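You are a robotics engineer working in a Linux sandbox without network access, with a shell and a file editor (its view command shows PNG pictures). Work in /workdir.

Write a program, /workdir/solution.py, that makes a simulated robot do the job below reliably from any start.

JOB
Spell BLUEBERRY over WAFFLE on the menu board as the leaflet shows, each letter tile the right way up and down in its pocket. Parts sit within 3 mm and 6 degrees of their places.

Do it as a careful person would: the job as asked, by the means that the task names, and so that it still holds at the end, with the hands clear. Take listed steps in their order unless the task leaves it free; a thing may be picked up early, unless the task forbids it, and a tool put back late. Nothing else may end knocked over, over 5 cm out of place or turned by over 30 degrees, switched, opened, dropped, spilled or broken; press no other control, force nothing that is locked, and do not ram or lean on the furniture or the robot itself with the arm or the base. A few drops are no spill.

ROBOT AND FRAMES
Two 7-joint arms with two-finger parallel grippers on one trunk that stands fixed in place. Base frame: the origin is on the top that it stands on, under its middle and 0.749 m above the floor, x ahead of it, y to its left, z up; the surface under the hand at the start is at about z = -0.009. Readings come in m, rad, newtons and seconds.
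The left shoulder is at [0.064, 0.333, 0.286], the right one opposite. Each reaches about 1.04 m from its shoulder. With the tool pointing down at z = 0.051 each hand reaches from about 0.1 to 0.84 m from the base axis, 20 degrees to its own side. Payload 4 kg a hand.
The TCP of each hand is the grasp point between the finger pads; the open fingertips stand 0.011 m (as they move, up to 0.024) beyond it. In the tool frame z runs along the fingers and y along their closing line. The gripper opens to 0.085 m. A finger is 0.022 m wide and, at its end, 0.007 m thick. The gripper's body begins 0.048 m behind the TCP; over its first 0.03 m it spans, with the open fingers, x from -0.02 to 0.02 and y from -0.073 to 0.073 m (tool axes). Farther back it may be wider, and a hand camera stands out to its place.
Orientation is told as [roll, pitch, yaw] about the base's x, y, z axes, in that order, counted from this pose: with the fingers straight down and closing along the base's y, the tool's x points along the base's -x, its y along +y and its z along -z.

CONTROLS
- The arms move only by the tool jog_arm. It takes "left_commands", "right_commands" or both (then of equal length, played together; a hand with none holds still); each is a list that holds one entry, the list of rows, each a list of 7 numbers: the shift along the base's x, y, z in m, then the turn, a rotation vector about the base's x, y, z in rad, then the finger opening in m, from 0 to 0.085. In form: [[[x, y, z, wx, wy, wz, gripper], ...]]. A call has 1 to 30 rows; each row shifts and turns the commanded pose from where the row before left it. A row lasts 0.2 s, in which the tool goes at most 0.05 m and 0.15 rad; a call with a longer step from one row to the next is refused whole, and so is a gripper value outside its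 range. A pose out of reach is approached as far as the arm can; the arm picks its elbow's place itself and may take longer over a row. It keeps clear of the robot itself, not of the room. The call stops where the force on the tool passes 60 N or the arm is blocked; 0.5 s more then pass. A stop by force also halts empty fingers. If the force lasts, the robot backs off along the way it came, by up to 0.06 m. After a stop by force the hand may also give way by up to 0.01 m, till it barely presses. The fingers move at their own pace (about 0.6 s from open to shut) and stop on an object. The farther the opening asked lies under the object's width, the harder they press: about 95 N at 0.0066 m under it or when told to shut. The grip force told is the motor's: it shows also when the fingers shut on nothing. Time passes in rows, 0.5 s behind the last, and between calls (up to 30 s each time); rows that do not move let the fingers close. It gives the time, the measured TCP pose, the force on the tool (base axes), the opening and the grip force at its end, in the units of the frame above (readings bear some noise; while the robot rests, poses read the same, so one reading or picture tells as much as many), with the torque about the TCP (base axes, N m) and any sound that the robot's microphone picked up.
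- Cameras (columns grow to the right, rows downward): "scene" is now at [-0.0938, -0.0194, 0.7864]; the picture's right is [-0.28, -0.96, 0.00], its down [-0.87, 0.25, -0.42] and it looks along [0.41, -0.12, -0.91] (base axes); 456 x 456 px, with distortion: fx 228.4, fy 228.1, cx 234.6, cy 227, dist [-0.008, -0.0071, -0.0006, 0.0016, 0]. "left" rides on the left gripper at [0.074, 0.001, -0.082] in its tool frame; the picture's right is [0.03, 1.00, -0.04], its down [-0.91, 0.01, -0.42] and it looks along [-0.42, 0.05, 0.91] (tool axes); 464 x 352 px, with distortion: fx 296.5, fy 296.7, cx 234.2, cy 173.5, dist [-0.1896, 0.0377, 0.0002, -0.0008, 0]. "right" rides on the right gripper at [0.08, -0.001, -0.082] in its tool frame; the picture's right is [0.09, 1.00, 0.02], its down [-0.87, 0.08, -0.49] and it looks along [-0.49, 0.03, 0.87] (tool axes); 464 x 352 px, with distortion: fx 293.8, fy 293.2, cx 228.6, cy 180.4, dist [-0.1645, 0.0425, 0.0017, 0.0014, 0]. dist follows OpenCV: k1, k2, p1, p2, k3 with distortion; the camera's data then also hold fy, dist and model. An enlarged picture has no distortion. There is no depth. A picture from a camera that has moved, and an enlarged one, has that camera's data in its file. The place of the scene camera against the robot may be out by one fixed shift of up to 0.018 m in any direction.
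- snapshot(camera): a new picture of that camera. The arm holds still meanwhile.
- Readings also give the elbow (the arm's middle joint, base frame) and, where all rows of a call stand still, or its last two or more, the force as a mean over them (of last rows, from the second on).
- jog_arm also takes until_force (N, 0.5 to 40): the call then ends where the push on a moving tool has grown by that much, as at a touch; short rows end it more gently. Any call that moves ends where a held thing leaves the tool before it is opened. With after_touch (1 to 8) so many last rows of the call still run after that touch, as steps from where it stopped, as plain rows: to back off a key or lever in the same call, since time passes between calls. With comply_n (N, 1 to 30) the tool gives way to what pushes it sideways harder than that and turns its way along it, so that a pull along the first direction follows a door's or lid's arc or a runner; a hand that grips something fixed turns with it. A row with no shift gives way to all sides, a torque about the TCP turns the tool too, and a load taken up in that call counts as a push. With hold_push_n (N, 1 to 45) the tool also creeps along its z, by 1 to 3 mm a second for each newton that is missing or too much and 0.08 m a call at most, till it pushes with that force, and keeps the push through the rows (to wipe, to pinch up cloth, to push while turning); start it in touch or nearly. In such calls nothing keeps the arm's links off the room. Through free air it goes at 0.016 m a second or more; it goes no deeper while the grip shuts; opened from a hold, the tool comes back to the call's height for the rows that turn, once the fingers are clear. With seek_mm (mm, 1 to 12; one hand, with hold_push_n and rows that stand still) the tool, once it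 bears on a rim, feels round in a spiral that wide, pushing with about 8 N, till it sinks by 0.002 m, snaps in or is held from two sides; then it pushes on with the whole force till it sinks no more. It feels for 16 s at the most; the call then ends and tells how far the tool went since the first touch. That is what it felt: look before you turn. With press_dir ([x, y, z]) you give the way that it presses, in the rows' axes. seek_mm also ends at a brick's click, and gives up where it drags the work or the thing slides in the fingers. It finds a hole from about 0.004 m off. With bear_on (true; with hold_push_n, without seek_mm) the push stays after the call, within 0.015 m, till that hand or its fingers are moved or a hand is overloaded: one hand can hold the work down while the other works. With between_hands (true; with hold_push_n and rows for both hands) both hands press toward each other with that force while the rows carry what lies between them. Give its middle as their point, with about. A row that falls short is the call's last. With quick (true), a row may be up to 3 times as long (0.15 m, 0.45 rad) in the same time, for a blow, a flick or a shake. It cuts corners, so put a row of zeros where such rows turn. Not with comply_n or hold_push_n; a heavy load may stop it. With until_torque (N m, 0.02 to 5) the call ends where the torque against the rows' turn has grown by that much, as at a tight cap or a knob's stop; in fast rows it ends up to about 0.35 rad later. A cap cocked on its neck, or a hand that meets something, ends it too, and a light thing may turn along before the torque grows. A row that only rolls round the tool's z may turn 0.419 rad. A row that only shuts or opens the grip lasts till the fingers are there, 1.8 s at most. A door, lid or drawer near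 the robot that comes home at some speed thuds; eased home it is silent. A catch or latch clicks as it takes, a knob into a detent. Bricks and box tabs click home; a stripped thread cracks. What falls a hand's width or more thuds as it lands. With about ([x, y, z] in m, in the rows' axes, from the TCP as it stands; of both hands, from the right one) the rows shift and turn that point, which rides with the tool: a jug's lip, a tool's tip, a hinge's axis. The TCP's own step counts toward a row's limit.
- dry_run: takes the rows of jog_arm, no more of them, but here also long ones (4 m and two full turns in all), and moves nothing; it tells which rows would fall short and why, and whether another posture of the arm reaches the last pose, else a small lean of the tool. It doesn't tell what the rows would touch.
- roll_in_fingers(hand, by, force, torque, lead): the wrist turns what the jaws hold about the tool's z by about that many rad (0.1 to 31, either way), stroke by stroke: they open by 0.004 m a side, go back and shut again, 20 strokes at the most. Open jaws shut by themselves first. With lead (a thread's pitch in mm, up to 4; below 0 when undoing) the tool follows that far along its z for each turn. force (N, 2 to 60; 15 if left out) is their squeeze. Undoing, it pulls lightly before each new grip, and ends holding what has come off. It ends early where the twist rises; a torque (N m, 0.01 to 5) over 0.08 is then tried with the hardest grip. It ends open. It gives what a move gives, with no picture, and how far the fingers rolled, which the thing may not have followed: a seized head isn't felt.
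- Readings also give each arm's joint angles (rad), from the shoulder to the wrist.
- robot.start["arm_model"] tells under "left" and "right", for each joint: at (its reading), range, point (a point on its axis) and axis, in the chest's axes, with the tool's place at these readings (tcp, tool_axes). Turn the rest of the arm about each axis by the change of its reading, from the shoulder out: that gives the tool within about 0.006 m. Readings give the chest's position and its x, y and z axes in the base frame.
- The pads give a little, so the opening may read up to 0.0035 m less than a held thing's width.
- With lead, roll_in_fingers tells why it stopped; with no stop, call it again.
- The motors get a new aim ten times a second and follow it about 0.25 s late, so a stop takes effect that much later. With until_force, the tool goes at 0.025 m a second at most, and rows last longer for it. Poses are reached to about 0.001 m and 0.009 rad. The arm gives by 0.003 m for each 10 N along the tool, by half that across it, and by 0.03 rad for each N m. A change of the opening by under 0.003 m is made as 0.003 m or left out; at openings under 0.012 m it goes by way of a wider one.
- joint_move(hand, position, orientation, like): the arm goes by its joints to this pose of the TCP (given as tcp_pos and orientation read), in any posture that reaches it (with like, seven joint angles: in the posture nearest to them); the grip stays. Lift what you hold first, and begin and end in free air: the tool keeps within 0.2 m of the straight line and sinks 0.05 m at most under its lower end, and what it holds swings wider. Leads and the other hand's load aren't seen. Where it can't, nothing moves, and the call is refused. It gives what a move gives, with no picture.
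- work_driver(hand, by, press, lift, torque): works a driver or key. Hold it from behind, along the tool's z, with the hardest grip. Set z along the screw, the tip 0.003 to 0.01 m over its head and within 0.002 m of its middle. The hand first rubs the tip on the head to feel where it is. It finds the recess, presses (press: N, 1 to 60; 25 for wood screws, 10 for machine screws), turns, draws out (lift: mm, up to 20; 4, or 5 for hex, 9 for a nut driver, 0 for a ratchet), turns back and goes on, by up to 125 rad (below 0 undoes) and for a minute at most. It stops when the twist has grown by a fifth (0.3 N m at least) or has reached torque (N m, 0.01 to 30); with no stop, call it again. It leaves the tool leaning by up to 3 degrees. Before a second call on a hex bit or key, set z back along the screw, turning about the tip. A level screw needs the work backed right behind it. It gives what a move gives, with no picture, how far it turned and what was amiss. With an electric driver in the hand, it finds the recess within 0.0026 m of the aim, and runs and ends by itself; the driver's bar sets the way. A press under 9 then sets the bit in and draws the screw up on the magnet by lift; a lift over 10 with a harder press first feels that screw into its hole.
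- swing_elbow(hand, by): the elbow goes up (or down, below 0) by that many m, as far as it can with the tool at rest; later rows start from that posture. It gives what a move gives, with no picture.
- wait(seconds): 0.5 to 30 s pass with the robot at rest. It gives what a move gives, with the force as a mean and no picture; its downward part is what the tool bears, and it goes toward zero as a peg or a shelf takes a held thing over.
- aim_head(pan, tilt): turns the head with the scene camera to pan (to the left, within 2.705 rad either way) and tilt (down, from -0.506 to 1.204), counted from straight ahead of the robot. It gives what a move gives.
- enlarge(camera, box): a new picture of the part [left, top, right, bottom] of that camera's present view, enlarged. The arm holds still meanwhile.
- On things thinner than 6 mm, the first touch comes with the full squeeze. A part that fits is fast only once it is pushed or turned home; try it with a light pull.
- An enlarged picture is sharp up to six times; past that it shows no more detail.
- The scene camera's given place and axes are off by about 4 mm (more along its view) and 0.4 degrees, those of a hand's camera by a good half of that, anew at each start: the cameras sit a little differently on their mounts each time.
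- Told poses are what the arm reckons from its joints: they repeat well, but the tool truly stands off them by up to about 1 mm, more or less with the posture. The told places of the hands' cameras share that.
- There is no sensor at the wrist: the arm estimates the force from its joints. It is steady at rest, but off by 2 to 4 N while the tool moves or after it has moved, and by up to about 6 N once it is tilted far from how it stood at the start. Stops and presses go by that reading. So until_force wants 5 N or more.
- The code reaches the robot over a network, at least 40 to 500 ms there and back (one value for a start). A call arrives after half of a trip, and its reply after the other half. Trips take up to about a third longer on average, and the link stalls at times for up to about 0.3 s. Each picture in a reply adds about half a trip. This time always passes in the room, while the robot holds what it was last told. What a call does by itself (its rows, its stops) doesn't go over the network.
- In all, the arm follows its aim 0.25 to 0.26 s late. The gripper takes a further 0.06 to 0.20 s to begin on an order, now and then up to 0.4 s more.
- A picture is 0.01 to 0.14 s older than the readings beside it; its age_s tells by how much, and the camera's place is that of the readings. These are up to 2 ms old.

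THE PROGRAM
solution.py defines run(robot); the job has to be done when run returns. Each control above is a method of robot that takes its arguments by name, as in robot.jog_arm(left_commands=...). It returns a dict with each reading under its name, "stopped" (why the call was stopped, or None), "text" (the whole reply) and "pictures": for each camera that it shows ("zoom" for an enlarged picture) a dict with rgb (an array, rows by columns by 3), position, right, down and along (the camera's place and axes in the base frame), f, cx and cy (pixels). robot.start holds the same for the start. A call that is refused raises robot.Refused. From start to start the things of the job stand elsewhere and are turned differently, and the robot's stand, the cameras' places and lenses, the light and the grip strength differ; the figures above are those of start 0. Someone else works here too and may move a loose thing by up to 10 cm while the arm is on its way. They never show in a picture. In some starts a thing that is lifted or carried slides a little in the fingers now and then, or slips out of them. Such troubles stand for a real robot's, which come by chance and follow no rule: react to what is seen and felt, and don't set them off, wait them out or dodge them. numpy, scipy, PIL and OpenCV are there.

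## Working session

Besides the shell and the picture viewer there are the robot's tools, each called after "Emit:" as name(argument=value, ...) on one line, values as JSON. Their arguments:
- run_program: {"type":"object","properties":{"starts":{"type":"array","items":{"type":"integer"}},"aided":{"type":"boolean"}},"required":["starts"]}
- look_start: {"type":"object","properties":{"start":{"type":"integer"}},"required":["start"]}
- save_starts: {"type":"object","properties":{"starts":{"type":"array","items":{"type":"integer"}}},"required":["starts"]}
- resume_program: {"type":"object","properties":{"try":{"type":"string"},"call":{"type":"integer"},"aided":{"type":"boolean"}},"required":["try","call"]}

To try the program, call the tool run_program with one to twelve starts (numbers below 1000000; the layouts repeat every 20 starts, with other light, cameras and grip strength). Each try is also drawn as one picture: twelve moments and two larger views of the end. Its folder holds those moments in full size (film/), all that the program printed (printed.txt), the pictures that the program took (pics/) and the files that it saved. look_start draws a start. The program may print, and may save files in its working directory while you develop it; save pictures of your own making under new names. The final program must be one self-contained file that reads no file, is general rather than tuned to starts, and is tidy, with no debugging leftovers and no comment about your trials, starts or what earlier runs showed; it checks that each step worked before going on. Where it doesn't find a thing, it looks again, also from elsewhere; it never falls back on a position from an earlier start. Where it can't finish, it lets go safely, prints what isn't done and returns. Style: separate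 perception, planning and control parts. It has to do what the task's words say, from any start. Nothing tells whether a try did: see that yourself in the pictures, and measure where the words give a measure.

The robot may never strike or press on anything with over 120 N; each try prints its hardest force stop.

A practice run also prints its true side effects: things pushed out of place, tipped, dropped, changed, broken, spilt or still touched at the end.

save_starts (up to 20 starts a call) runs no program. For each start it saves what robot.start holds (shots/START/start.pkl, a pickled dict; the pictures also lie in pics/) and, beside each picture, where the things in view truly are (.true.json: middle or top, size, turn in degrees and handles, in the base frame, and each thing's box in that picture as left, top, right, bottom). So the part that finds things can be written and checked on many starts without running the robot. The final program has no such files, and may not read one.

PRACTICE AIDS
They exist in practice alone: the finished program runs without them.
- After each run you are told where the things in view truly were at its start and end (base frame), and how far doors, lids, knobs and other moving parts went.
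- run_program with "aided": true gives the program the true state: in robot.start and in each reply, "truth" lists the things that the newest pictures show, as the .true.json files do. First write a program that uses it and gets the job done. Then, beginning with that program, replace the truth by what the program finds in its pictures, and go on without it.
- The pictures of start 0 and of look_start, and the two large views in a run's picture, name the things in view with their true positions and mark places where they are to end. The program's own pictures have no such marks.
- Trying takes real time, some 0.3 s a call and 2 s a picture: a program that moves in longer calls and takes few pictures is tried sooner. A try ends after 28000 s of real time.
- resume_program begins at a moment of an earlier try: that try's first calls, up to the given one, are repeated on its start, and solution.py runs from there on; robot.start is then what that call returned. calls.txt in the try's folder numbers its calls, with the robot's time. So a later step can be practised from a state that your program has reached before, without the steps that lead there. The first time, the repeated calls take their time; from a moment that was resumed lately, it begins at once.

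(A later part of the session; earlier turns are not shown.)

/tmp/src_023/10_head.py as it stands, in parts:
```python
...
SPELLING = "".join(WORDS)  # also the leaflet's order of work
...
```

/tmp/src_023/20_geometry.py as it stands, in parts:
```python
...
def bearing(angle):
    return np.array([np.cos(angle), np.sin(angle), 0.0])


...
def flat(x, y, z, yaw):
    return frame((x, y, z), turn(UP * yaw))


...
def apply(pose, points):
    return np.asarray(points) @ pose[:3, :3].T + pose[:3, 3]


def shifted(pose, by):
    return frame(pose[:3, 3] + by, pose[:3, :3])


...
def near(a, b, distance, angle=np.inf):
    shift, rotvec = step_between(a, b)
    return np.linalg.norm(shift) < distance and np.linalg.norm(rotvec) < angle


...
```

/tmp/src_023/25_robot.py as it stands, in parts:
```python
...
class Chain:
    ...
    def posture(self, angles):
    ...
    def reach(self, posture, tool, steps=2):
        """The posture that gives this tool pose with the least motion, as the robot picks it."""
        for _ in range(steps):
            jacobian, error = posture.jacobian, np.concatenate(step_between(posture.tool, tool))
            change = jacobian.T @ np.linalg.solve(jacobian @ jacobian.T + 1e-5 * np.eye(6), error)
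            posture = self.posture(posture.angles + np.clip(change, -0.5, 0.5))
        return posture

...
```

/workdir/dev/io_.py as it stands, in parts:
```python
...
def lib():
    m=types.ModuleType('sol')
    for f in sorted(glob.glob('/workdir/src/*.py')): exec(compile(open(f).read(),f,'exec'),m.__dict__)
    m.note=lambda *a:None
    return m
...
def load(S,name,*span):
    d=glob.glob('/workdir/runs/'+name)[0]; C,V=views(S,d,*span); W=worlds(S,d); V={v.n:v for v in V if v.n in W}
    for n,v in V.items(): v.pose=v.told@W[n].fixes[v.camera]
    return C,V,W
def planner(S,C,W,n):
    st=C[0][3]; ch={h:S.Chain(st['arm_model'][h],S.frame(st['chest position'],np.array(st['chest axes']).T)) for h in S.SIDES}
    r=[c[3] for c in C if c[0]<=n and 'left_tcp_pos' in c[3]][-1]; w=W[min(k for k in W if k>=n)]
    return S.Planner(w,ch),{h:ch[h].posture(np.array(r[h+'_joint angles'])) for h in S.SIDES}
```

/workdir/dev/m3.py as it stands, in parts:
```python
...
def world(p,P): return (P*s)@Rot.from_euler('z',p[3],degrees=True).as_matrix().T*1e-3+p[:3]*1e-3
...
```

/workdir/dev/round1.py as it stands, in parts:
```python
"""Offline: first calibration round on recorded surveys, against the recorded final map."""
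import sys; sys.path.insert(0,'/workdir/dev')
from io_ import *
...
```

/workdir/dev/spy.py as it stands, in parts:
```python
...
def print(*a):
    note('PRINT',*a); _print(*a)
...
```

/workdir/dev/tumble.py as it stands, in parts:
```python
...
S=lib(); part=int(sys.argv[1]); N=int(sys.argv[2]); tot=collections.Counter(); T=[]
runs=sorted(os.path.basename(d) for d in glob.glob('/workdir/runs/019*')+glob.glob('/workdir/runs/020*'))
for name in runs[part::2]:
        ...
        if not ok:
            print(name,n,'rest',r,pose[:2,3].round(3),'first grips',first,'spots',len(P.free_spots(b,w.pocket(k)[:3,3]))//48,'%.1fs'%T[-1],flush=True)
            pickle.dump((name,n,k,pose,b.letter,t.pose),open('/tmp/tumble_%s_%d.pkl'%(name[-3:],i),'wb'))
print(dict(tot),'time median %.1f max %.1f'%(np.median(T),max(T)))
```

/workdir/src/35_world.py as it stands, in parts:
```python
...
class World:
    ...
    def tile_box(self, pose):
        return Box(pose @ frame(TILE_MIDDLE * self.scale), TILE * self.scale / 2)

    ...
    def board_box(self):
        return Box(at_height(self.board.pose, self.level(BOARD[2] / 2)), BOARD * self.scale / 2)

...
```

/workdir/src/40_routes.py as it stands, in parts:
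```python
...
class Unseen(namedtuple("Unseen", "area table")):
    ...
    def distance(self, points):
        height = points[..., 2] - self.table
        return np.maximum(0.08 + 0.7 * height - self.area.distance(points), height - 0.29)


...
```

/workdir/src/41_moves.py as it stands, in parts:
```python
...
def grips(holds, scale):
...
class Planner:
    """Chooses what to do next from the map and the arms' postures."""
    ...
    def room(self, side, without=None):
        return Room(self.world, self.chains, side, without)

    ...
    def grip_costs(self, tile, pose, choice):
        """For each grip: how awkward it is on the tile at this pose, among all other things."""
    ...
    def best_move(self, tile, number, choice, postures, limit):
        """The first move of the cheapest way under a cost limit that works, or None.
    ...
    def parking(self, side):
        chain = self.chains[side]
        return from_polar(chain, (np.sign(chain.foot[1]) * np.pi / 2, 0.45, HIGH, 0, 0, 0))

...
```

```bash
cd /workdir && cat > dev/moved.py <<'E'
"""Offline: can the planner fetch a tile that was moved by up to 10 cm?"""
import sys; sys.path.insert(0,'/workdir/dev')
from io_ import *
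import time,collections,os,copy
S=lib(); part=int(sys.argv[1]); N=int(sys.argv[2]); tot=collections.Counter(); T=[]
runs=sorted(os.path.basename(d) for d in glob.glob('/workdir/runs/019*')+glob.glob('/workdir/runs/020*'))
for name in runs[part::2]:
    C,V,W=load(S,name,0,0); rng=np.random.default_rng(int(name[-3:])+(int(sys.argv[3]) if len(sys.argv)>3 else 0))
    n=min(n for n,w in W.items() if not w.doubt)+3; P0,po=planner(S,C,W,n)
    po={h:P0.chains[h].reach(P0.chains[h].posture(np.array(S.PARKED_ANGLES)),P0.parking(h),8) for h in po}
    feet=np.array([[.06,.33],[.06,-.33],[0,0]])
    for j,t0 in enumerate(P0.world.tiles):
        d=np.linalg.norm(feet-t0.pose[:2,3],axis=1).min()
        if t0.letter not in S.SPELLING: continue
        for i in range(N if d<.24 or d>.55 or P0.world.leaflet.distance(t0.pose[:3,3])<.1 else 1):
            w=copy.deepcopy(P0.world); P=S.Planner(w,P0.chains); t=w.tiles.pop(j); k=S.SPELLING.index(t.letter); old=t.pose
            for _ in range(200):
                pose=S.shifted(old,rng.uniform(.04,.1)*S.bearing(rng.uniform(0,6.28)))@S.flat(0,0,0,rng.normal(0,.3)); box=w.tile_box(pose)
                pts=S.apply(box.pose,np.array(list(S.itertools.product((-1,-.5,0,.5,1),repeat=3)))*box.half)
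                sol=[w.tile_box(o.pose) for o in w.tiles]+[w.board_box()]+[x for x,_ in P.room('left').tall if not isinstance(x,S.Unseen)]
                if all(x.distance(pts).min()>.005 for x in sol): break
            t.pose=pose; w.tiles.append(t); w.places.append(pose[:3,3]); c0=time.process_time()
            for holds in (S.PLAIN_HOLDS,S.ALL_HOLDS):
                ch=list(S.grips(holds,w.scale)); m=P.best_move(t,k,ch,po,np.inf)
                if m: break
            if not m:   # its neighbours can be taken away
                w.tiles=[o for o in w.tiles if o is t or o.letter not in S.SPELLING or not S.near(o.pose,pose,.07)]; m=P.best_move(t,k,ch,po,np.inf)
            T.append(time.process_time()-c0); tot[bool(m)]+=1
            if not m:
                print(name,t.letter,pose[:2,3].round(3),'first grips',np.isfinite(P.grip_costs(t,pose,ch)).sum(),'%.1fs'%T[-1],flush=True)
                pickle.dump((name,n,k,pose,t.letter,old),open('/tmp/moved_%s_%d_%d.pkl'%(name[-3:],j,i),'wb'))
print(dict(tot),'time median %.1f max %.1f'%(np.median(T),max(T)))
E
export OMP_NUM_THREADS=1 OPENBLAS_NUM_THREADS=1; (timeout 570 python3 dev/moved.py 0 4 > /tmp/t0.txt 2>&1 & timeout 570 python3 dev/moved.py 1 4 > /tmp/t1.txt 2>&1; wait); cat /tmp/t0.txt /tmp/t1.txt
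```

```text
{True: 369} time median 0.4 max 2.8
{True: 378} time median 0.4 max 3.7
```

```bash
cd /workdir && ls && cat src/40_routes.py && cat /tmp/w4.py
```

```text
build.sh
chaos.sh
dev
final.sh
my
pics
runs
shots
solution.py
src
start0
# =============================================================================
# Planning: room and routes
# =============================================================================

HIGH = 0.37  # a TCP height at which the hand clears everything on the table

Route = namedtuple("Route", "tools posture")  # the poses of its rows, and the posture at its end


def to_polar(chain, tool):
    """A tool pose as heading and radius of the wrist, height, lean (two numbers) and roll."""
    wrist = apply(tool, -UP * chain.hand_length) - chain.foot
    heading = np.arctan2(wrist[1], wrist[0])
    axes = turn(-UP * heading) @ tool[:3, :3] @ TOOL_DOWN
    lean = unit(np.cross(UP, axes[:, 2])) * tilt_of(axes)
    roll = wrap(yaw_of(turn(-lean) @ axes) - np.pi)
    return np.array([heading, np.hypot(*wrist[:2]), tool[2, 3], lean[0], lean[1], roll])


def from_polar(chain, polar):
    heading, radius, height, lean_x, lean_y, roll = polar
    axes = turn(UP * heading) @ turn((lean_x, lean_y, 0)) @ turn(UP * (roll + np.pi)) @ TOOL_DOWN
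    wrist = chain.foot + radius * bearing(heading)
    return at_height(frame(wrist + axes[:, 2] * chain.hand_length, axes), height)


def row_count(a, b):
    shift, rotvec = step_between(a, b)
    return max(np.linalg.norm(shift) / 0.035, np.linalg.norm(rotvec) / 0.12)


def straight(a, b, step=np.inf):
    """The poses of the rows that lead straight from a to b."""
    shift, rotvec = step_between(a, b)
    count = int(max(row_count(a, b), np.linalg.norm(shift) / step)) + 1
    return [frame(a[:3, 3] + shift * share, turn(rotvec * share) @ a[:3, :3])
            for share in np.arange(1, count + 1) / count]


def curved(chain, stops):
    """The poses of the rows that lead round the arm's foot through these polar stops."""
    poses = []
    for a, b in zip(stops, stops[1:]):
        probes = [from_polar(chain, polar) for polar in np.linspace(a, b, 5)]
        count = int(4 * max(map(row_count, probes, probes[1:])) + 0.999)
        poses += [from_polar(chain, polar) for polar in np.linspace(a, b, count + 1)[1:]]
    return poses


def detours(start, goal):
    """Polar stops from start to goal: the direct way first, then higher and wider ones."""
    for height, radius in itertools.product((0, 0.14, 0.22, HIGH), (None, 0.42, 0.33, 0.54)):
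        vias = np.array([start, goal])
        vias[:, 2] = np.maximum(vias[:, 2], height)
        if radius:
            vias[:, 1], vias[:, 3:5] = radius, 0
        yield [start, *vias, goal]


def strain(chain, tools):
    """How awkward tool poses are for the arm with its elbow up; infinite if out of reach."""
    def dot(a, b):
        return np.sum(a * b, axis=-1)

    x, y, z, place = np.moveaxis(np.asarray(tools)[..., :3, :], -1, 0)
    line = place - z * chain.hand_length - chain.points[1]
    span = np.linalg.norm(line, axis=-1)
    upper, lower = np.linalg.norm(np.diff(chain.points[[1, 3, 5]], axis=0), axis=1)
    drop = np.arccos(np.clip((lower ** 2 + span ** 2 - upper ** 2) / (2 * lower * span), -1, 1))
    sideways = unit(np.cross(UP, line))
    forearm = unit(line * np.cos(drop)[..., None]
                   + np.cross(sideways, line) * np.sin(drop)[..., None])
    hinge = unit(np.cross(forearm, z))
    bend = np.arccos(np.clip(dot(forearm, z), -1, 1))
    twist = np.abs(np.arctan2(dot(hinge, x), -dot(hinge, y)))
    excess = np.array([(0.32 - span) / 0.04, (span - 0.66) / 0.04, (0.4 - bend) / 0.2,
                       (twist - 2.6) / 0.25, (0.2 - dot(hinge, sideways)) / 0.5])
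    in_reach = (0.265 < span) & (span < 0.715) & (bend < 1.95)
    return np.where(in_reach, np.sum(np.maximum(excess, 0) ** 2, axis=0), np.inf)


class Unseen(namedtuple("Unseen", "area table")):
    """Where tall things may stand: outside the area of the job, the farther the higher."""

    def distance(self, points):
        height = points[..., 2] - self.table
        return np.maximum(0.08 + 0.7 * height - self.area.distance(points), height - 0.29)


class Room:
    """The free room of one arm, as the map shows it, with one tile left out."""

    def __init__(self, world, chains, side, without=None):
        self.chain = chains[side]
        self.world = world
        self.tall = [(solid, 4 * MM if chain is self.chain else 20 * MM)
                     for chain in chains.values() for solid in chain.stand]
        self.tall += [(solid, 4 * MM) for solid in HEAD_POST]
        self.tall.append((Unseen(world.area(), world.table), 0))
        if world.leaflet:
            self.tall.append((world.leaflet, 10 * MM + world.doubt))
        self.tiles = [world.tile_box(tile.pose) for tile in world.tiles if tile is not without]
        self.low = self.tiles + [Convex(np.array([[0, 0, 1, -world.table]]))]
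        if world.board:
            self.low.append(world.board_box())

    def holds(self, balls, margin):
        solids = self.tall + [(solid, margin + self.world.doubt) for solid in self.low]
        centres, radii = balls[:, :3], balls[:, 3]
        return all((solid.distance(centres) - radii).min() > gap for solid, gap in solids)

    def holds_wrists(self, tools):
        """For each of many poses of the tool: is the wrist clear of all that is tall?"""
        centres = WRIST_BALLS[:, :3] @ tools[:, :3, :3].swapaxes(1, 2) + tools[:, None, :3, 3]
        clear = [solid.distance(centres) - WRIST_BALLS[:, 3] > gap for solid, gap in self.tall]
        return np.all(clear, axis=(0, 2))

    def holds_tile(self, pose):
        face = apply(pose, grid(*TILE[:2] / 2, 4 * MM) * self.world.scale)
        return all(box.distance(face).min() > 2 * MM for box in self.tiles)

    def holds_hand(self, tools, opening, margin, load=None):
        """Is the hand clear at all these poses? `load` is the pose of a tile in the tool frame."""
        balls = np.r_[hand_balls(opening), WRIST_BALLS]
        if load is not None:
            balls = np.r_[balls, np.c_[self.world.tile_box(load).corners(), np.zeros(8)]]
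        return self.holds(np.concatenate([placed(tool, balls) for tool in tools]), margin)

    def follow(self, posture, tools):
        """The posture in which the arm ends these poses; None if it can't keep to them."""
        others = [solid for solid, _ in self.tall
                  if not any(solid is own for own in self.chain.stand)]
        slack = min(0.08, self.chain.slack(posture.angles) - 0.02)
        for tool in tools:
            before, posture = posture, self.chain.reach(posture, tool)
            links = self.chain.link_balls(posture)[21:]
            if (not near(posture.tool, tool, MM, 0.01) or self.chain.slack(posture.angles) < slack
                    or np.abs(posture.angles - before.angles).max() > 0.4
                    or any((solid.distance(links[:, :3]) < links[:, 3]).any() for solid in others)):
                return None
        return posture

    def routes(self, posture, start, goal, opening, load=None, then=()):
        """Clear ways from start to goal after which the arm can go on through the poses `then`."""
        if strain(self.chain, goal) == np.inf or not self.holds_hand([goal], opening, 5 * MM, load):
            return
        first, last = to_polar(self.chain, start), to_polar(self.chain, goal)
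        rolled = -posture.angles[6] * np.sign(posture.jacobian[3:, 6] @ posture.tool[:3, 2])
        first[5] = rolled + wrap(first[5] - rolled)
        rolls = [last[5]] + [last[5] - 2 * np.pi * np.sign(last[5])] * int(abs(last[5]) > 1.8)
        for ways in zip(*(detours(first, np.r_[last[:5], roll]) for roll in rolls)):
            for stops in ways:
                tools = curved(self.chain, stops) or [goal]
                if self.holds_hand(tools, opening, 5 * MM, load):
                    end = self.follow(posture, tools)
                    if end and self.follow(end, then):
                        yield Route(tools, end)


import sys; sys.path.insert(0,'/workdir/dev')
from io_ import *
from why import why
S=lib(); C,V,W=load(S,'026_start182',0,0)
for n in (281,292,311,max(W)):
    P,po=planner(S,C,W,n); w=P.world
    if not w.loose('Y'): continue
    t=w.loose('Y')[0]; print('==',n,[(x.letter,x.pose[:2,3].round(3).tolist()) for x in w.loose()],{h:po[h].angles.round(1).tolist() for h in po})
    ch=list(S.grips(S.ALL_HOLDS,w.scale)); c=P.grip_costs(t,t.pose,ch); print(sorted({(g.side[0],g.quarter,g.lean) for g,x in zip(ch,c) if x<np.inf}))
    fb=P.first_blocked
    def f(tile,legs,postures):
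        b=fb(tile,legs,postures); print('  ',b,[(p[:2,3].round(2).tolist(),g[:3]) for p,g in legs][:2]); return b
    P.first_blocked=f
    m=P.best_move(t,8,ch,po,np.inf); print(m and m.cost)
P,po=planner(S,C,W,311); t=P.world.loose('Y')[0]
why(S,P,t,t.pose,S.face_holds((45,-24,-35),(7,),(0,)))
```

```bash
cd /workdir && cat src/41_moves.py && cat src/51_pilot.py
```

```text
# =============================================================================
# Planning: grips, moves and viewpoints
# =============================================================================

# A grip's quarter is its turn about the face; even ones close along the letter's height, as
# the pockets need. Its lean is about the closing line, and lifts the camera if positive.
Grip = namedtuple("Grip", "side quarter lean cost width tool")  # `tool` is in the tile's frame
Move = namedtuple("Move", "cost tile grip source target pocket")  # no pocket: onto the table

FACINGS = np.arange(8) * np.pi / 4


def face_holds(leans, depths, offsets):
    """Ways to hold a tile from over its face, as lean in degrees, cost and fingertips' place.

    Depths of the fingers' lowest corner and offsets along the tile's side are in mm.
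    """
    return [(lean, max(lean / 38, -lean / 14) + (10 - depth) / 2 + abs(offset) / 7,
             np.array([offset * MM - corner, 0, abs(corner) - depth * MM]))
            for lean, depth, offset in itertools.product(leans, depths, offsets)
            for corner in [PAD[0] / 2 * np.sin(np.radians(lean))]]


PLAIN_HOLDS = face_holds((0, 12, 24, 35, -12), (10,), (0,))
ALL_HOLDS = face_holds((0, 12, 24, 35, 45, -12, -24, -35, -45), (10, 7), (0, -7, 7))
TURNING_HOLDS = PLAIN_HOLDS + [
    (lean, 1, TILE_MIDDLE + (8 * abs(out[0]) - 1) * MM * out)
    for lean in np.r_[-7:-1, 2:9] * 22.5 for out in [turn((0, np.radians(lean), 0)) @ UP]]


def grips(holds, scale):
    for quarter, (lean, cost, tip) in itertools.product(range(4), holds):
        width = TILE[1 - quarter % 2] * scale
        axes = turn((0, np.radians(lean), 0)) @ TOOL_DOWN
        tool = frame(tip * scale - axes[:, 2] * fingertip(width), axes)
        for side in SIDES:
            yield Grip(side, quarter, lean, cost, width, flat(0, 0, 0, quarter * np.pi / 2) @ tool)


def is_tumbled(pose):
    return tilt_of(pose) > 0.7


def cheapest_legs(costs, tolls, goals):
    """The cheapest way from pose 0 to a goal: cost, and (pose, grip) to take and leave by turns.

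    `costs` holds the cost of each grip at each pose, `tolls` that of a stop at each pose.
    """
    left = np.where(goals, 0, np.inf)
    for _ in range(4):
        leaving = costs + (left + tolls)[:, None]
        taking = costs + leaving.min(axis=0)
        left = np.minimum(left, taking.min(axis=1))
    legs, stop = [], 0
    while 0 < left[stop] < np.inf:
        grip = taking[stop].argmin()
        legs += [(stop, grip), (stop := leaving[:, grip].argmin(), grip)]
    return left[0], legs


class Planner:
    """Chooses what to do next from the map and the arms' postures."""

    def __init__(self, world, chains):
        self.world, self.chains = world, chains
        self.setbacks = Counter()

    def room(self, side, without=None):
        return Room(self.world, self.chains, side, without)

    # ---- grips

    def hover(self, pose, grip):
        """The tool's pose when it has lifted the tile at `pose` over all other tiles."""
        bottom = self.world.tile_box(pose).corners()[:, 2].min()
        carried = self.world.level(SLATE_HEIGHT + TILE[2]) + 12 * MM
        return shifted(pose @ grip.tool, UP * max(carried - bottom, 0.03))

    def descent(self, pose, grip):
        return straight(self.hover(pose, grip), pose @ grip.tool, 0.02)

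    def opening(self, room, pose, grip):
        """The widest opening with which the hand gets down to a tile at `pose`, or None."""
        way, widest = self.descent(pose, grip), None
        for opening in grip.width + 2 * np.array([2, 3.5, 5]) * MM:
            if not room.holds_hand(way, opening, 1.5 * MM):
                break
            widest = opening
        return widest

    def reach_costs(self, poses, choice):
        """For each pose of a tile and each grip: how awkward it is for the arm."""
        poses = np.array([poses, [shifted(pose, 0.04 * UP) for pose in poses]])
        rooms = {side: self.room(side) for side in SIDES}
        costs = np.full((poses.shape[1], len(choice)), np.inf)
        for k, grip in enumerate(choice):
            tools, room = poses @ grip.tool, rooms[grip.side]
            usable = (tools[0, :, 2, 2] < -0.6) & (np.abs(tools[0, :, 2, 1]) < 0.6)
            usable[usable] = room.holds_wrists(tools[0, usable])
            costs[usable, k] = grip.cost + strain(room.chain, tools[:, usable]).max(axis=0)
        return costs

    def grip_costs(self, tile, pose, choice):
        """For each grip: how awkward it is on the tile at this pose, among all other things."""
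        rooms = {side: self.room(side, tile) for side in SIDES}
        costs = self.reach_costs([pose], choice)[0]
        for k in np.nonzero(costs < np.inf)[0]:
            grip = choice[k]
            opening = self.opening(rooms[grip.side], pose, grip)
            costs[k] += 2 - (opening - grip.width) / (5 * MM) if opening else np.inf
            costs[k] += sum(self.setbacks[grip[:length]] for length in (1, 2, 3))
        return costs

    def avoid(self, grip):
        """Make grips like one that went wrong less attractive."""
        for length in (1, 2, 3):
            self.setbacks[grip[:length]] = 2 * self.setbacks[grip[:length]] + 0.15 * length

    # ---- moves

    def free_spots(self, tile, toward):
        """Poses on bare table, between a tile and where it is to go."""
        world = self.world
        room = cv2.distanceTransform(world.bare.astype(np.uint8), cv2.DIST_L2, 5) * PLAN_STEP
        spots = PLAN_GRID[::5, ::5][room[::5, ::5] > 0.04] + world.level(TILE[2]) * UP
        others = [world.tile_box(other.pose) for other in world.tiles if other is not tile]
        for solid in others + [world.board_box()]:
            spots = spots[solid.distance(spots) > 0.045]
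        kept = []
        for spot in sorted(spots, key=lambda s: np.linalg.norm(2 * s - tile.pose[:3, 3] - toward)):
            if len(kept) < 16 and all(np.linalg.norm(spot - other) > 0.09 for other in kept):
                kept.append(spot)
        rests = RESTS if is_tumbled(tile.pose) else RESTS[:1]
        return [world.resting(spot, turn(UP * yaw) @ rest)
                for spot, rest, yaw in itertools.product(kept, rests, FACINGS)]

    def first_blocked(self, tile, legs, postures):
        """Which (tile pose, grip), for taking and leaving by turns, can't be got to? Or None."""
        rooms, postures = {side: self.room(side, tile) for side in SIDES}, dict(postures)
        openings = [self.opening(rooms[grip.side], pose, grip) for pose, grip in legs]
        if None in openings:
            return openings.index(None)
        for k, (pose, grip) in enumerate(legs):
            posture, load = postures[grip.side], inverse(grip.tool) if k % 2 else None
            routes = rooms[grip.side].routes(posture, posture.tool, self.hover(pose, grip),
                                             openings[k], load, then=self.descent(pose, grip))
            if not (route := next(routes, None)):
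                return k
            postures[grip.side] = route.posture
        return None

    def best_move(self, tile, number, choice, postures, limit):
        """The first move of the cheapest way under a cost limit that works, or None.

        The way leads into the pocket if the tile has its letter, else face up onto a free spot.
        Where one grip can't do that, it stops on free spots for another grip or arm.
        """
        pocket, wanted = self.world.pocket(number), tile.letter == SPELLING[number]
        spots = self.free_spots(tile, pocket[:3, 3])
        poses = [tile.pose, pocket] + spots
        goals = [False, wanted] + [not wanted and self.world.on_table(spot) for spot in spots]
        places = np.array(poses)[:, :3, 3]
        tolls = 1.5 + np.linalg.norm(places[:, None] - places[:2], axis=2).sum(axis=1)
        tolls[:2] = np.inf, 0.01
        costs = self.reach_costs(poses, choice)
        costs[:2] = [self.grip_costs(tile, pose, choice) for pose in poses[:2]]
        costs[1, [grip.quarter % 2 == 1 or grip.lean < 0 or not wanted for grip in choice]] = np.inf
        for _ in range(200):
            cost, legs = cheapest_legs(costs, tolls, goals)
            if cost >= limit:
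                break
            blocked = self.first_blocked(tile, [(poses[i], choice[k]) for i, k in legs], postures)
            stop, k = legs[1 if blocked is None else blocked]
            if blocked is None:
                into = number if stop == 1 else None
                return Move(cost, tile, choice[k], tile.pose, poses[stop], into)
            costs[stop, [grip[:3] == choice[k][:3] for grip in choice]] = np.inf
            costs[:, k] += 0.1
            tolls[np.linalg.norm(places - places[stop], axis=1) < 0.04] += 0.1
        return None

    def next_move(self, number, postures):
        """The move that this pocket needs next, or None.

        Tiles that have fallen come first, then those with its letter, then what hems those in.
        """
        world = self.world
        wanted = world.loose(SPELLING[number] + BLANK)
        neighbours = [tile for tile in world.loose(SPELLING) if tile not in wanted
                      and any(near(tile.pose, other.pose, 0.07) for other in wanted)]
        for tiles in (world.fallen(), wanted, neighbours):
            best = None
            for holds in (PLAIN_HOLDS, ALL_HOLDS):
                for tile in tiles:
                    choice = grips(TURNING_HOLDS if is_tumbled(tile.pose) else holds, world.scale)
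                    limit = best.cost if best else np.inf
                    best = self.best_move(tile, number, list(choice), postures, limit) or best
                if best and (best.cost < 6 or holds is ALL_HOLDS):
                    return best
        return None

    def resting_places(self, tile, grip, near_to):
        """Poses at which a tile that is held can be set down instead."""
        room = self.room(grip.side)
        poses = [tile.pose] if self.world.on_table(tile.pose) else []
        for pose in poses + self.free_spots(tile, near_to):
            if (strain(room.chain, pose @ grip.tool) < np.inf and room.holds_tile(pose)
                    and self.opening(room, pose, grip)):
                yield pose

    # ---- viewpoints

    def parking(self, side):
        chain = self.chains[side]
        return from_polar(chain, (np.sign(chain.foot[1]) * np.pi / 2, 0.45, HIGH, 0, 0, 0))

    @staticmethod
    def viewpoint(aim, facing, lean, distance):
        """The tool pose whose camera looks at `aim`, with the camera's side turned to `facing`."""
        axes = turn(UP * (facing + np.pi)) @ turn((0, lean, 0)) @ TOOL_DOWN
        return frame(aim - axes @ (CAMERA_PLACE + distance * CAMERA_AXIS), axes)

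    def viewpoints(self, aim, distance, active, facings=FACINGS, leans=(0.45, 0.2)):
        """(side, tool pose) for looking down on a place, the easiest first."""
        views = []
        for side, facing, lean in itertools.product(SIDES, facings, leans):
            tool = self.viewpoint(aim, facing, lean, distance)
            cost = strain(self.chains[side], tool) + 0.5 * (side != active) + abs(lean - leans[0])
            if cost < np.inf and not self.world.hidden(apply(tool, CAMERA_PLACE), aim):
                views.append((cost, side, tool))
        return [view[1:] for view in sorted(views, key=lambda view: view[0])]

    def calibration_views(self, side):
        """For each of several turns and leans of the hand: its viewpoints on tiles, best first."""
        chain = self.chains[side]
        aims = np.array([thing.pose[:3, 3] for thing in self.world.tiles + [self.world.board]])
        headings = np.arctan2(aims[:, 1] - chain.foot[1], aims[:, 0] - chain.foot[0])
        company = np.exp(-(np.linalg.norm(aims - aims[:, None], axis=2) / 0.14) ** 2).sum(axis=1)
        for roll, lean, distance in ([(roll, 0, 0.32) for roll in (-2.3, -0.8, 0.8, 2.3)]
                                     + [(roll, 0.4, 0.23) for roll in (2.3, 0.8, -0.8, -2.3)]):
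            tools = [self.viewpoint(aim, heading + roll, lean, distance)
                     for aim, heading in zip(aims, headings)]
            costs = [strain(chain, tool) + ((np.linalg.norm(aim - chain.foot) - 0.42) / 0.15) ** 2
                     for aim, tool in zip(aims, tools)]
            yield [(side, tools[k]) for k in np.argsort(costs - company)]


def densest(cells):
    """The place of the plan round which most of these cells lie."""
    density = cv2.GaussianBlur(cells.astype(np.float32), (0, 0), 0.08 / PLAN_STEP) * cells
    return PLAN_GRID.reshape(-1, 3)[np.argmax(density > 0.93 * density.max())]


PARKED_ANGLES = [-1.57, 0.3, 0, 1.3, 0, 1.6, 0]  # of either arm: out to its side, elbow up


class Pilot:
    """Takes the hands about. One arm works while the other is parked."""

    def __init__(self, arms, planner):
        self.arms, self.planner = arms, planner
        self.active = None  # the side of the arm that is not parked

    def postures(self):
        return {side: arm.posture for side, arm in self.arms.items()}

    def travel(self, side, goal, load=None, then=()):
        """Take a hand to a pose by a clear route; false if there is none."""
        arm = self.arms[side]
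        routes = self.planner.room(side).routes(arm.posture, arm.aim, goal, arm.opening, load, then)
        for tools, _ in itertools.islice(routes, 4):
            if self.active != side:
                self.park()
                self.active = side
            if arm.can_follow(tools + list(then)):
                arm.follow(tools)
                return True
        return False

    @staticmethod
    def rise(arm):
        """Go up from wherever the hand is, drawing in as far as the arm's reach asks for."""
        start = to_polar(arm.chain, arm.aim)
        top = np.r_[start[0], np.clip(start[1], 0.3, 0.55), max(start[2], HIGH), start[3:]]
        arm.jog(curved(arm.chain, [start, top]))

    def park(self):
        if self.active:
            arm, parking = self.arms[self.active], self.planner.parking(self.active)
            if not self.travel(arm.side, parking):
                self.rise(arm)
                arm.raise_elbow()
                if not self.travel(arm.side, parking):
                    arm.go_by_joints(parking, PARKED_ANGLES)
            if arm.posture.angles[1] < 0:  # a shoulder that has turned over has little range left
                with suppress(Setback):
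                    arm.go_by_joints(parking, PARKED_ANGLES)
            arm.raise_elbow()
            self.active = None

    def park_both(self):
        for arm in self.arms.values():
            self.rise(arm)
        for side in SIDES:
            self.active = side
            self.park()
```

```bash
cd /workdir && cp -r src /tmp/src_026 && time python3 /tmp/w4.py; cat dev/why.py; cat dev/io_.py
```

```text
== 311 [('F', [0.116, 0.246]), ('P', [0.191, 0.261]), ('W', [0.373, 0.196]), ('K', [0.147, 0.136]), ('L', [0.289, 0.268]), ('A', [-0.007, 0.569]), ('E', [0.074, 0.809]), ('T', [0.181, 0.905]), ('F', [0.275, 0.766]), ('Y', [0.008, 0.25])] {'left': [-1.2, 0.3, 0.6, 1.3, -0.2, 1.6, 0.2], 'right': [-1.4, 0.3, 0.3, 1.3, -0.1, 1.6, 0.1]}
[('l', 1, 35), ('l', 1, 45), ('l', 3, -35), ('r', 1, 35), ('r', 1, 45), ('r', 3, -35), ('r', 3, -24)]
   2 [([0.01, 0.25], ('right', 1, 35)), ([0.06, 0.2], ('right', 1, 35))]
   0 [([0.01, 0.25], ('right', 1, 35)), ([0.24, 0.2], ('right', 1, 35))]
   0 [([0.01, 0.25], ('right', 1, 45)), ([0.24, 0.2], ('right', 1, 45))]
   0 [([0.01, 0.25], ('left', 3, -35)), ([0.24, 0.2], ('left', 3, -35))]
   0 [([0.01, 0.25], ('right', 3, -35)), ([0.24, 0.2], ('right', 3, -35))]
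   1 [([0.01, 0.25], ('left', 1, 45)), ([0.46, 0.2], ('left', 1, 45))]
   0 [([0.01, 0.25], ('left', 1, 35)), ([0.36, 0.03], ('left', 1, 35))]
   0 [([0.01, 0.25], ('left', 1, 45)), ([0.36, 0.03], ('left', 1, 45))]
   0 [([0.01, 0.25], ('right', 3, -24)), ([0.24, 0.2], ('right', 3, -24))]
None
== 498 [('P', [0.191, 0.261]), ('K', [0.147, 0.136]), ('T', [0.181, 0.905]), ('Y', [0.008, 0.25])] {'left': [-1.8, 0.8, -0.8, 2.3, 0.3, 0.8, 2.3], 'right': [-1.4, 0.3, 0.3, 1.3, -0.1, 1.6, 0.1]}
[('l', 1, 35), ('l', 1, 45), ('l', 3, -35), ('r', 1, 35), ('r', 1, 45), ('r', 3, -35), ('r', 3, -24)]
   0 [([0.01, 0.25], ('right', 1, 45)), ([0.24, 0.2], ('right', 1, 45))]
   0 [([0.01, 0.25], ('left', 3, -35)), ([0.24, 0.2], ('left', 3, -35))]
   2 [([0.01, 0.25], ('right', 1, 35)), ([0.06, 0.2], ('right', 1, 35))]
   0 [([0.01, 0.25], ('right', 1, 35)), ([0.24, 0.2], ('right', 1, 35))]
   1 [([0.01, 0.25], ('left', 1, 45)), ([0.46, 0.2], ('left', 1, 45))]
   0 [([0.01, 0.25], ('left', 1, 35)), ([0.36, 0.03], ('left', 1, 35))]
   0 [([0.01, 0.25], ('left', 1, 45)), ([0.36, 0.03], ('left', 1, 45))]
   0 [([0.01, 0.25], ('right', 3, -24)), ([0.24, 0.2], ('right', 3, -24))]
   0 [([0.01, 0.25], ('right', 3, -35)), ([0.24, 0.2], ('right', 3, -35))]
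None
  l 0 45 span 0.249 cost inf Lconn -9@[  0 -37 -33] Lcol 2@[  0 -37 -33]
  l 1 45 span 0.330 cost 4.7
  l 2 45 span 0.254 cost inf Lcol 1@[  0  37 -33]
  l 3 -35 span 0.284 cost 0.8
  r 0 -24 span 0.516 cost 0.0 Lplate 6@[  4 -29  22] Lconn -1@[  0 -37 -33] Lcol -10@[  0 -52 -85] Lsh 7@[   0    0 -190]
  r 0 -35 span 0.494 cost 0.0 Lplate 6@[  7 -29  22] Lconn 4@[  0 -37 -33] Lcol -2@[  0 -37 -33]
  r 1 45 span 0.433 cost 0.9 Lplate 19@[  7 -17  23]
  r 1 -24 span 0.695 cost 0.8 Lplate 19@[  7 -21  14] Lconn -34@[ 78   0 -82] Lcol -97@[   0    0 -220] Lsh -113@[   0    0 -250]
  r 2 45 span 0.482 cost 0.0 Lplate 5@[-7 29 22] Lconn 8@[  0  37 -33] Lcol 1@[  0  37 -33]
  r 2 -24 span 0.675 cost 0.2 Lplate 2@[11 29 22] Lconn -18@[  0  43 -60] Lcol -9@[  0  52 -85] Lsh 8@[   0    0 -190]
  r 2 -35 span 0.715 cost inf Lplate 3@[11 29 22] Lconn -13@[  0  43 -60] Lcol -1@[  0  37 -33]
  r 3 -24 span 0.490 cost 0.0 Lplate 15@[-11  17  23]
  r 3 -35 span 0.455 cost 0.0 Lplate 17@[-11  17  23]
def why(S,P,tile,pose,choice=None):
    import numpy as np
    w=P.world
    for h in S.SIDES:
        room=P.room(h,tile); names=['Lplate','Lconn','Lcol','Lsh','Rplate','Rconn','Rcol','Rsh','mast','foot','bracket','unseen','leaflet']
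        for g in S.grips(choice or S.PLAIN_GRIPS,w.scale):
            tool=pose@g.tool; c=S.strain(P.chains[h],tool); ch=P.chains[h]
            span=np.linalg.norm(S.apply(tool,-S.UP*ch.hand_length)-ch.points[1])
            if g.side!=h or not .24<span<.735: continue
            B=np.r_[S.hand_balls(g.width+.004),S.WRIST_BALLS]; way=P.descent(pose,g); b=np.concatenate([S.placed(t,B) for t in way]); o=[]
            for j,(s,m) in enumerate(room.tall+[(s,.0015) for s in room.low]):
                d=s.distance(b[:,:3])-b[:,3]
                if d.min()<m: o.append('%s %.0f@%s'%(names[j] if j<len(room.tall) else 'low',d.min()*1e3,(B[d.argmin()%len(B),:3]*1e3).round().astype(int)))
            print(' ',h[0],g.quarter,g.lean,'span %.3f cost %.1f'%(span,c),*o)
import pickle,cv2,numpy as np,glob,types
np.set_printoptions(suppress=True,linewidth=200,precision=4)
def calls(d,lo=0,hi=1e9):
    f=open(d+'/calls.pkl','rb'); out=[]
    while True:
        try: c=pickle.load(f)
        except (EOFError,pickle.UnpicklingError): return out
        if not lo<=c[0]<=hi: c[3]['pictures']={}
        for p in c[3]['pictures'].values(): p['rgb']=cv2.imdecode(p['rgb'],1)
        out.append(c)
def lib():
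    m=types.ModuleType('sol')
    for f in sorted(glob.glob('/workdir/src/*.py')): exec(compile(open(f).read(),f,'exec'),m.__dict__)
    m.note=lambda *a:None
    return m
def views(S,d,*span):
    """(call number, View) for all pictures of a run, with the robot masked"""
    C=calls(d,*span); st=C[0][3]; ch={h:S.Chain(st['arm_model'][h],S.frame(st['chest position'],np.array(st['chest axes']).T)) for h in S.SIDES}; last=st; out=[]
    for n,name,k,r in C:
        if 'left_tcp_pos' in r: last=r
        for c,p in r['pictures'].items():
            c=k.get('camera',c); B=[]
            for h in S.SIDES:
                T=S.frame(last[h+'_tcp_pos'],S.Rotation.from_euler('xyz',last[h+'_orientation']).as_matrix()@S.TOOL_DOWN)
                B+=[S.placed(T,S.hand_balls(last[h+'_grip_width'])),ch[h].link_balls(ch[h].posture(np.array(last[h+'_joint angles'])))]
                if h!=c: B.append(S.placed(T,S.WRIST_BALLS))
            v=S.View(c,p,np.eye(4),np.concatenate(B)); v.n=n; v.r=last; out.append(v)
    return C,out
def worlds(S,d):
    f=open(d+'/world.pkl','rb'); out={}
    while True:
        try: n,x=pickle.load(f)
        except EOFError: return out
        w=S.World(); w.fixes,w.table,w.scale,w.doubt=x['fixes'],x['table'],x['scale'],x['doubt']; w.places=list(x['places'])
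        w.bare=np.unpackbits(x['bare'])[:w.bare.size].reshape(w.bare.shape)>0
        if x['board'] is not None: w.board=S.Thing(x['board'])
        if x['leaflet'] is not None: w.leaflet=S.Convex(x['leaflet'])
        for l,p,k,px in x['tiles']: t=S.Thing(p,l); t.pocket=k; t.pixel=px; w.tiles.append(t)
        out[n]=w
def load(S,name,*span):
    d=glob.glob('/workdir/runs/'+name)[0]; C,V=views(S,d,*span); W=worlds(S,d); V={v.n:v for v in V if v.n in W}
    for n,v in V.items(): v.pose=v.told@W[n].fixes[v.camera]
    return C,V,W
def planner(S,C,W,n):
    st=C[0][3]; ch={h:S.Chain(st['arm_model'][h],S.frame(st['chest position'],np.array(st['chest axes']).T)) for h in S.SIDES}
    r=[c[3] for c in C if c[0]<=n and 'left_tcp_pos' in c[3]][-1]; w=W[min(k for k in W if k>=n)]
    return S.Planner(w,ch),{h:ch[h].posture(np.array(r[h+'_joint angles'])) for h in S.SIDES}
real	0m4.795s
user	0m4.912s
sys	0m0.052s
```

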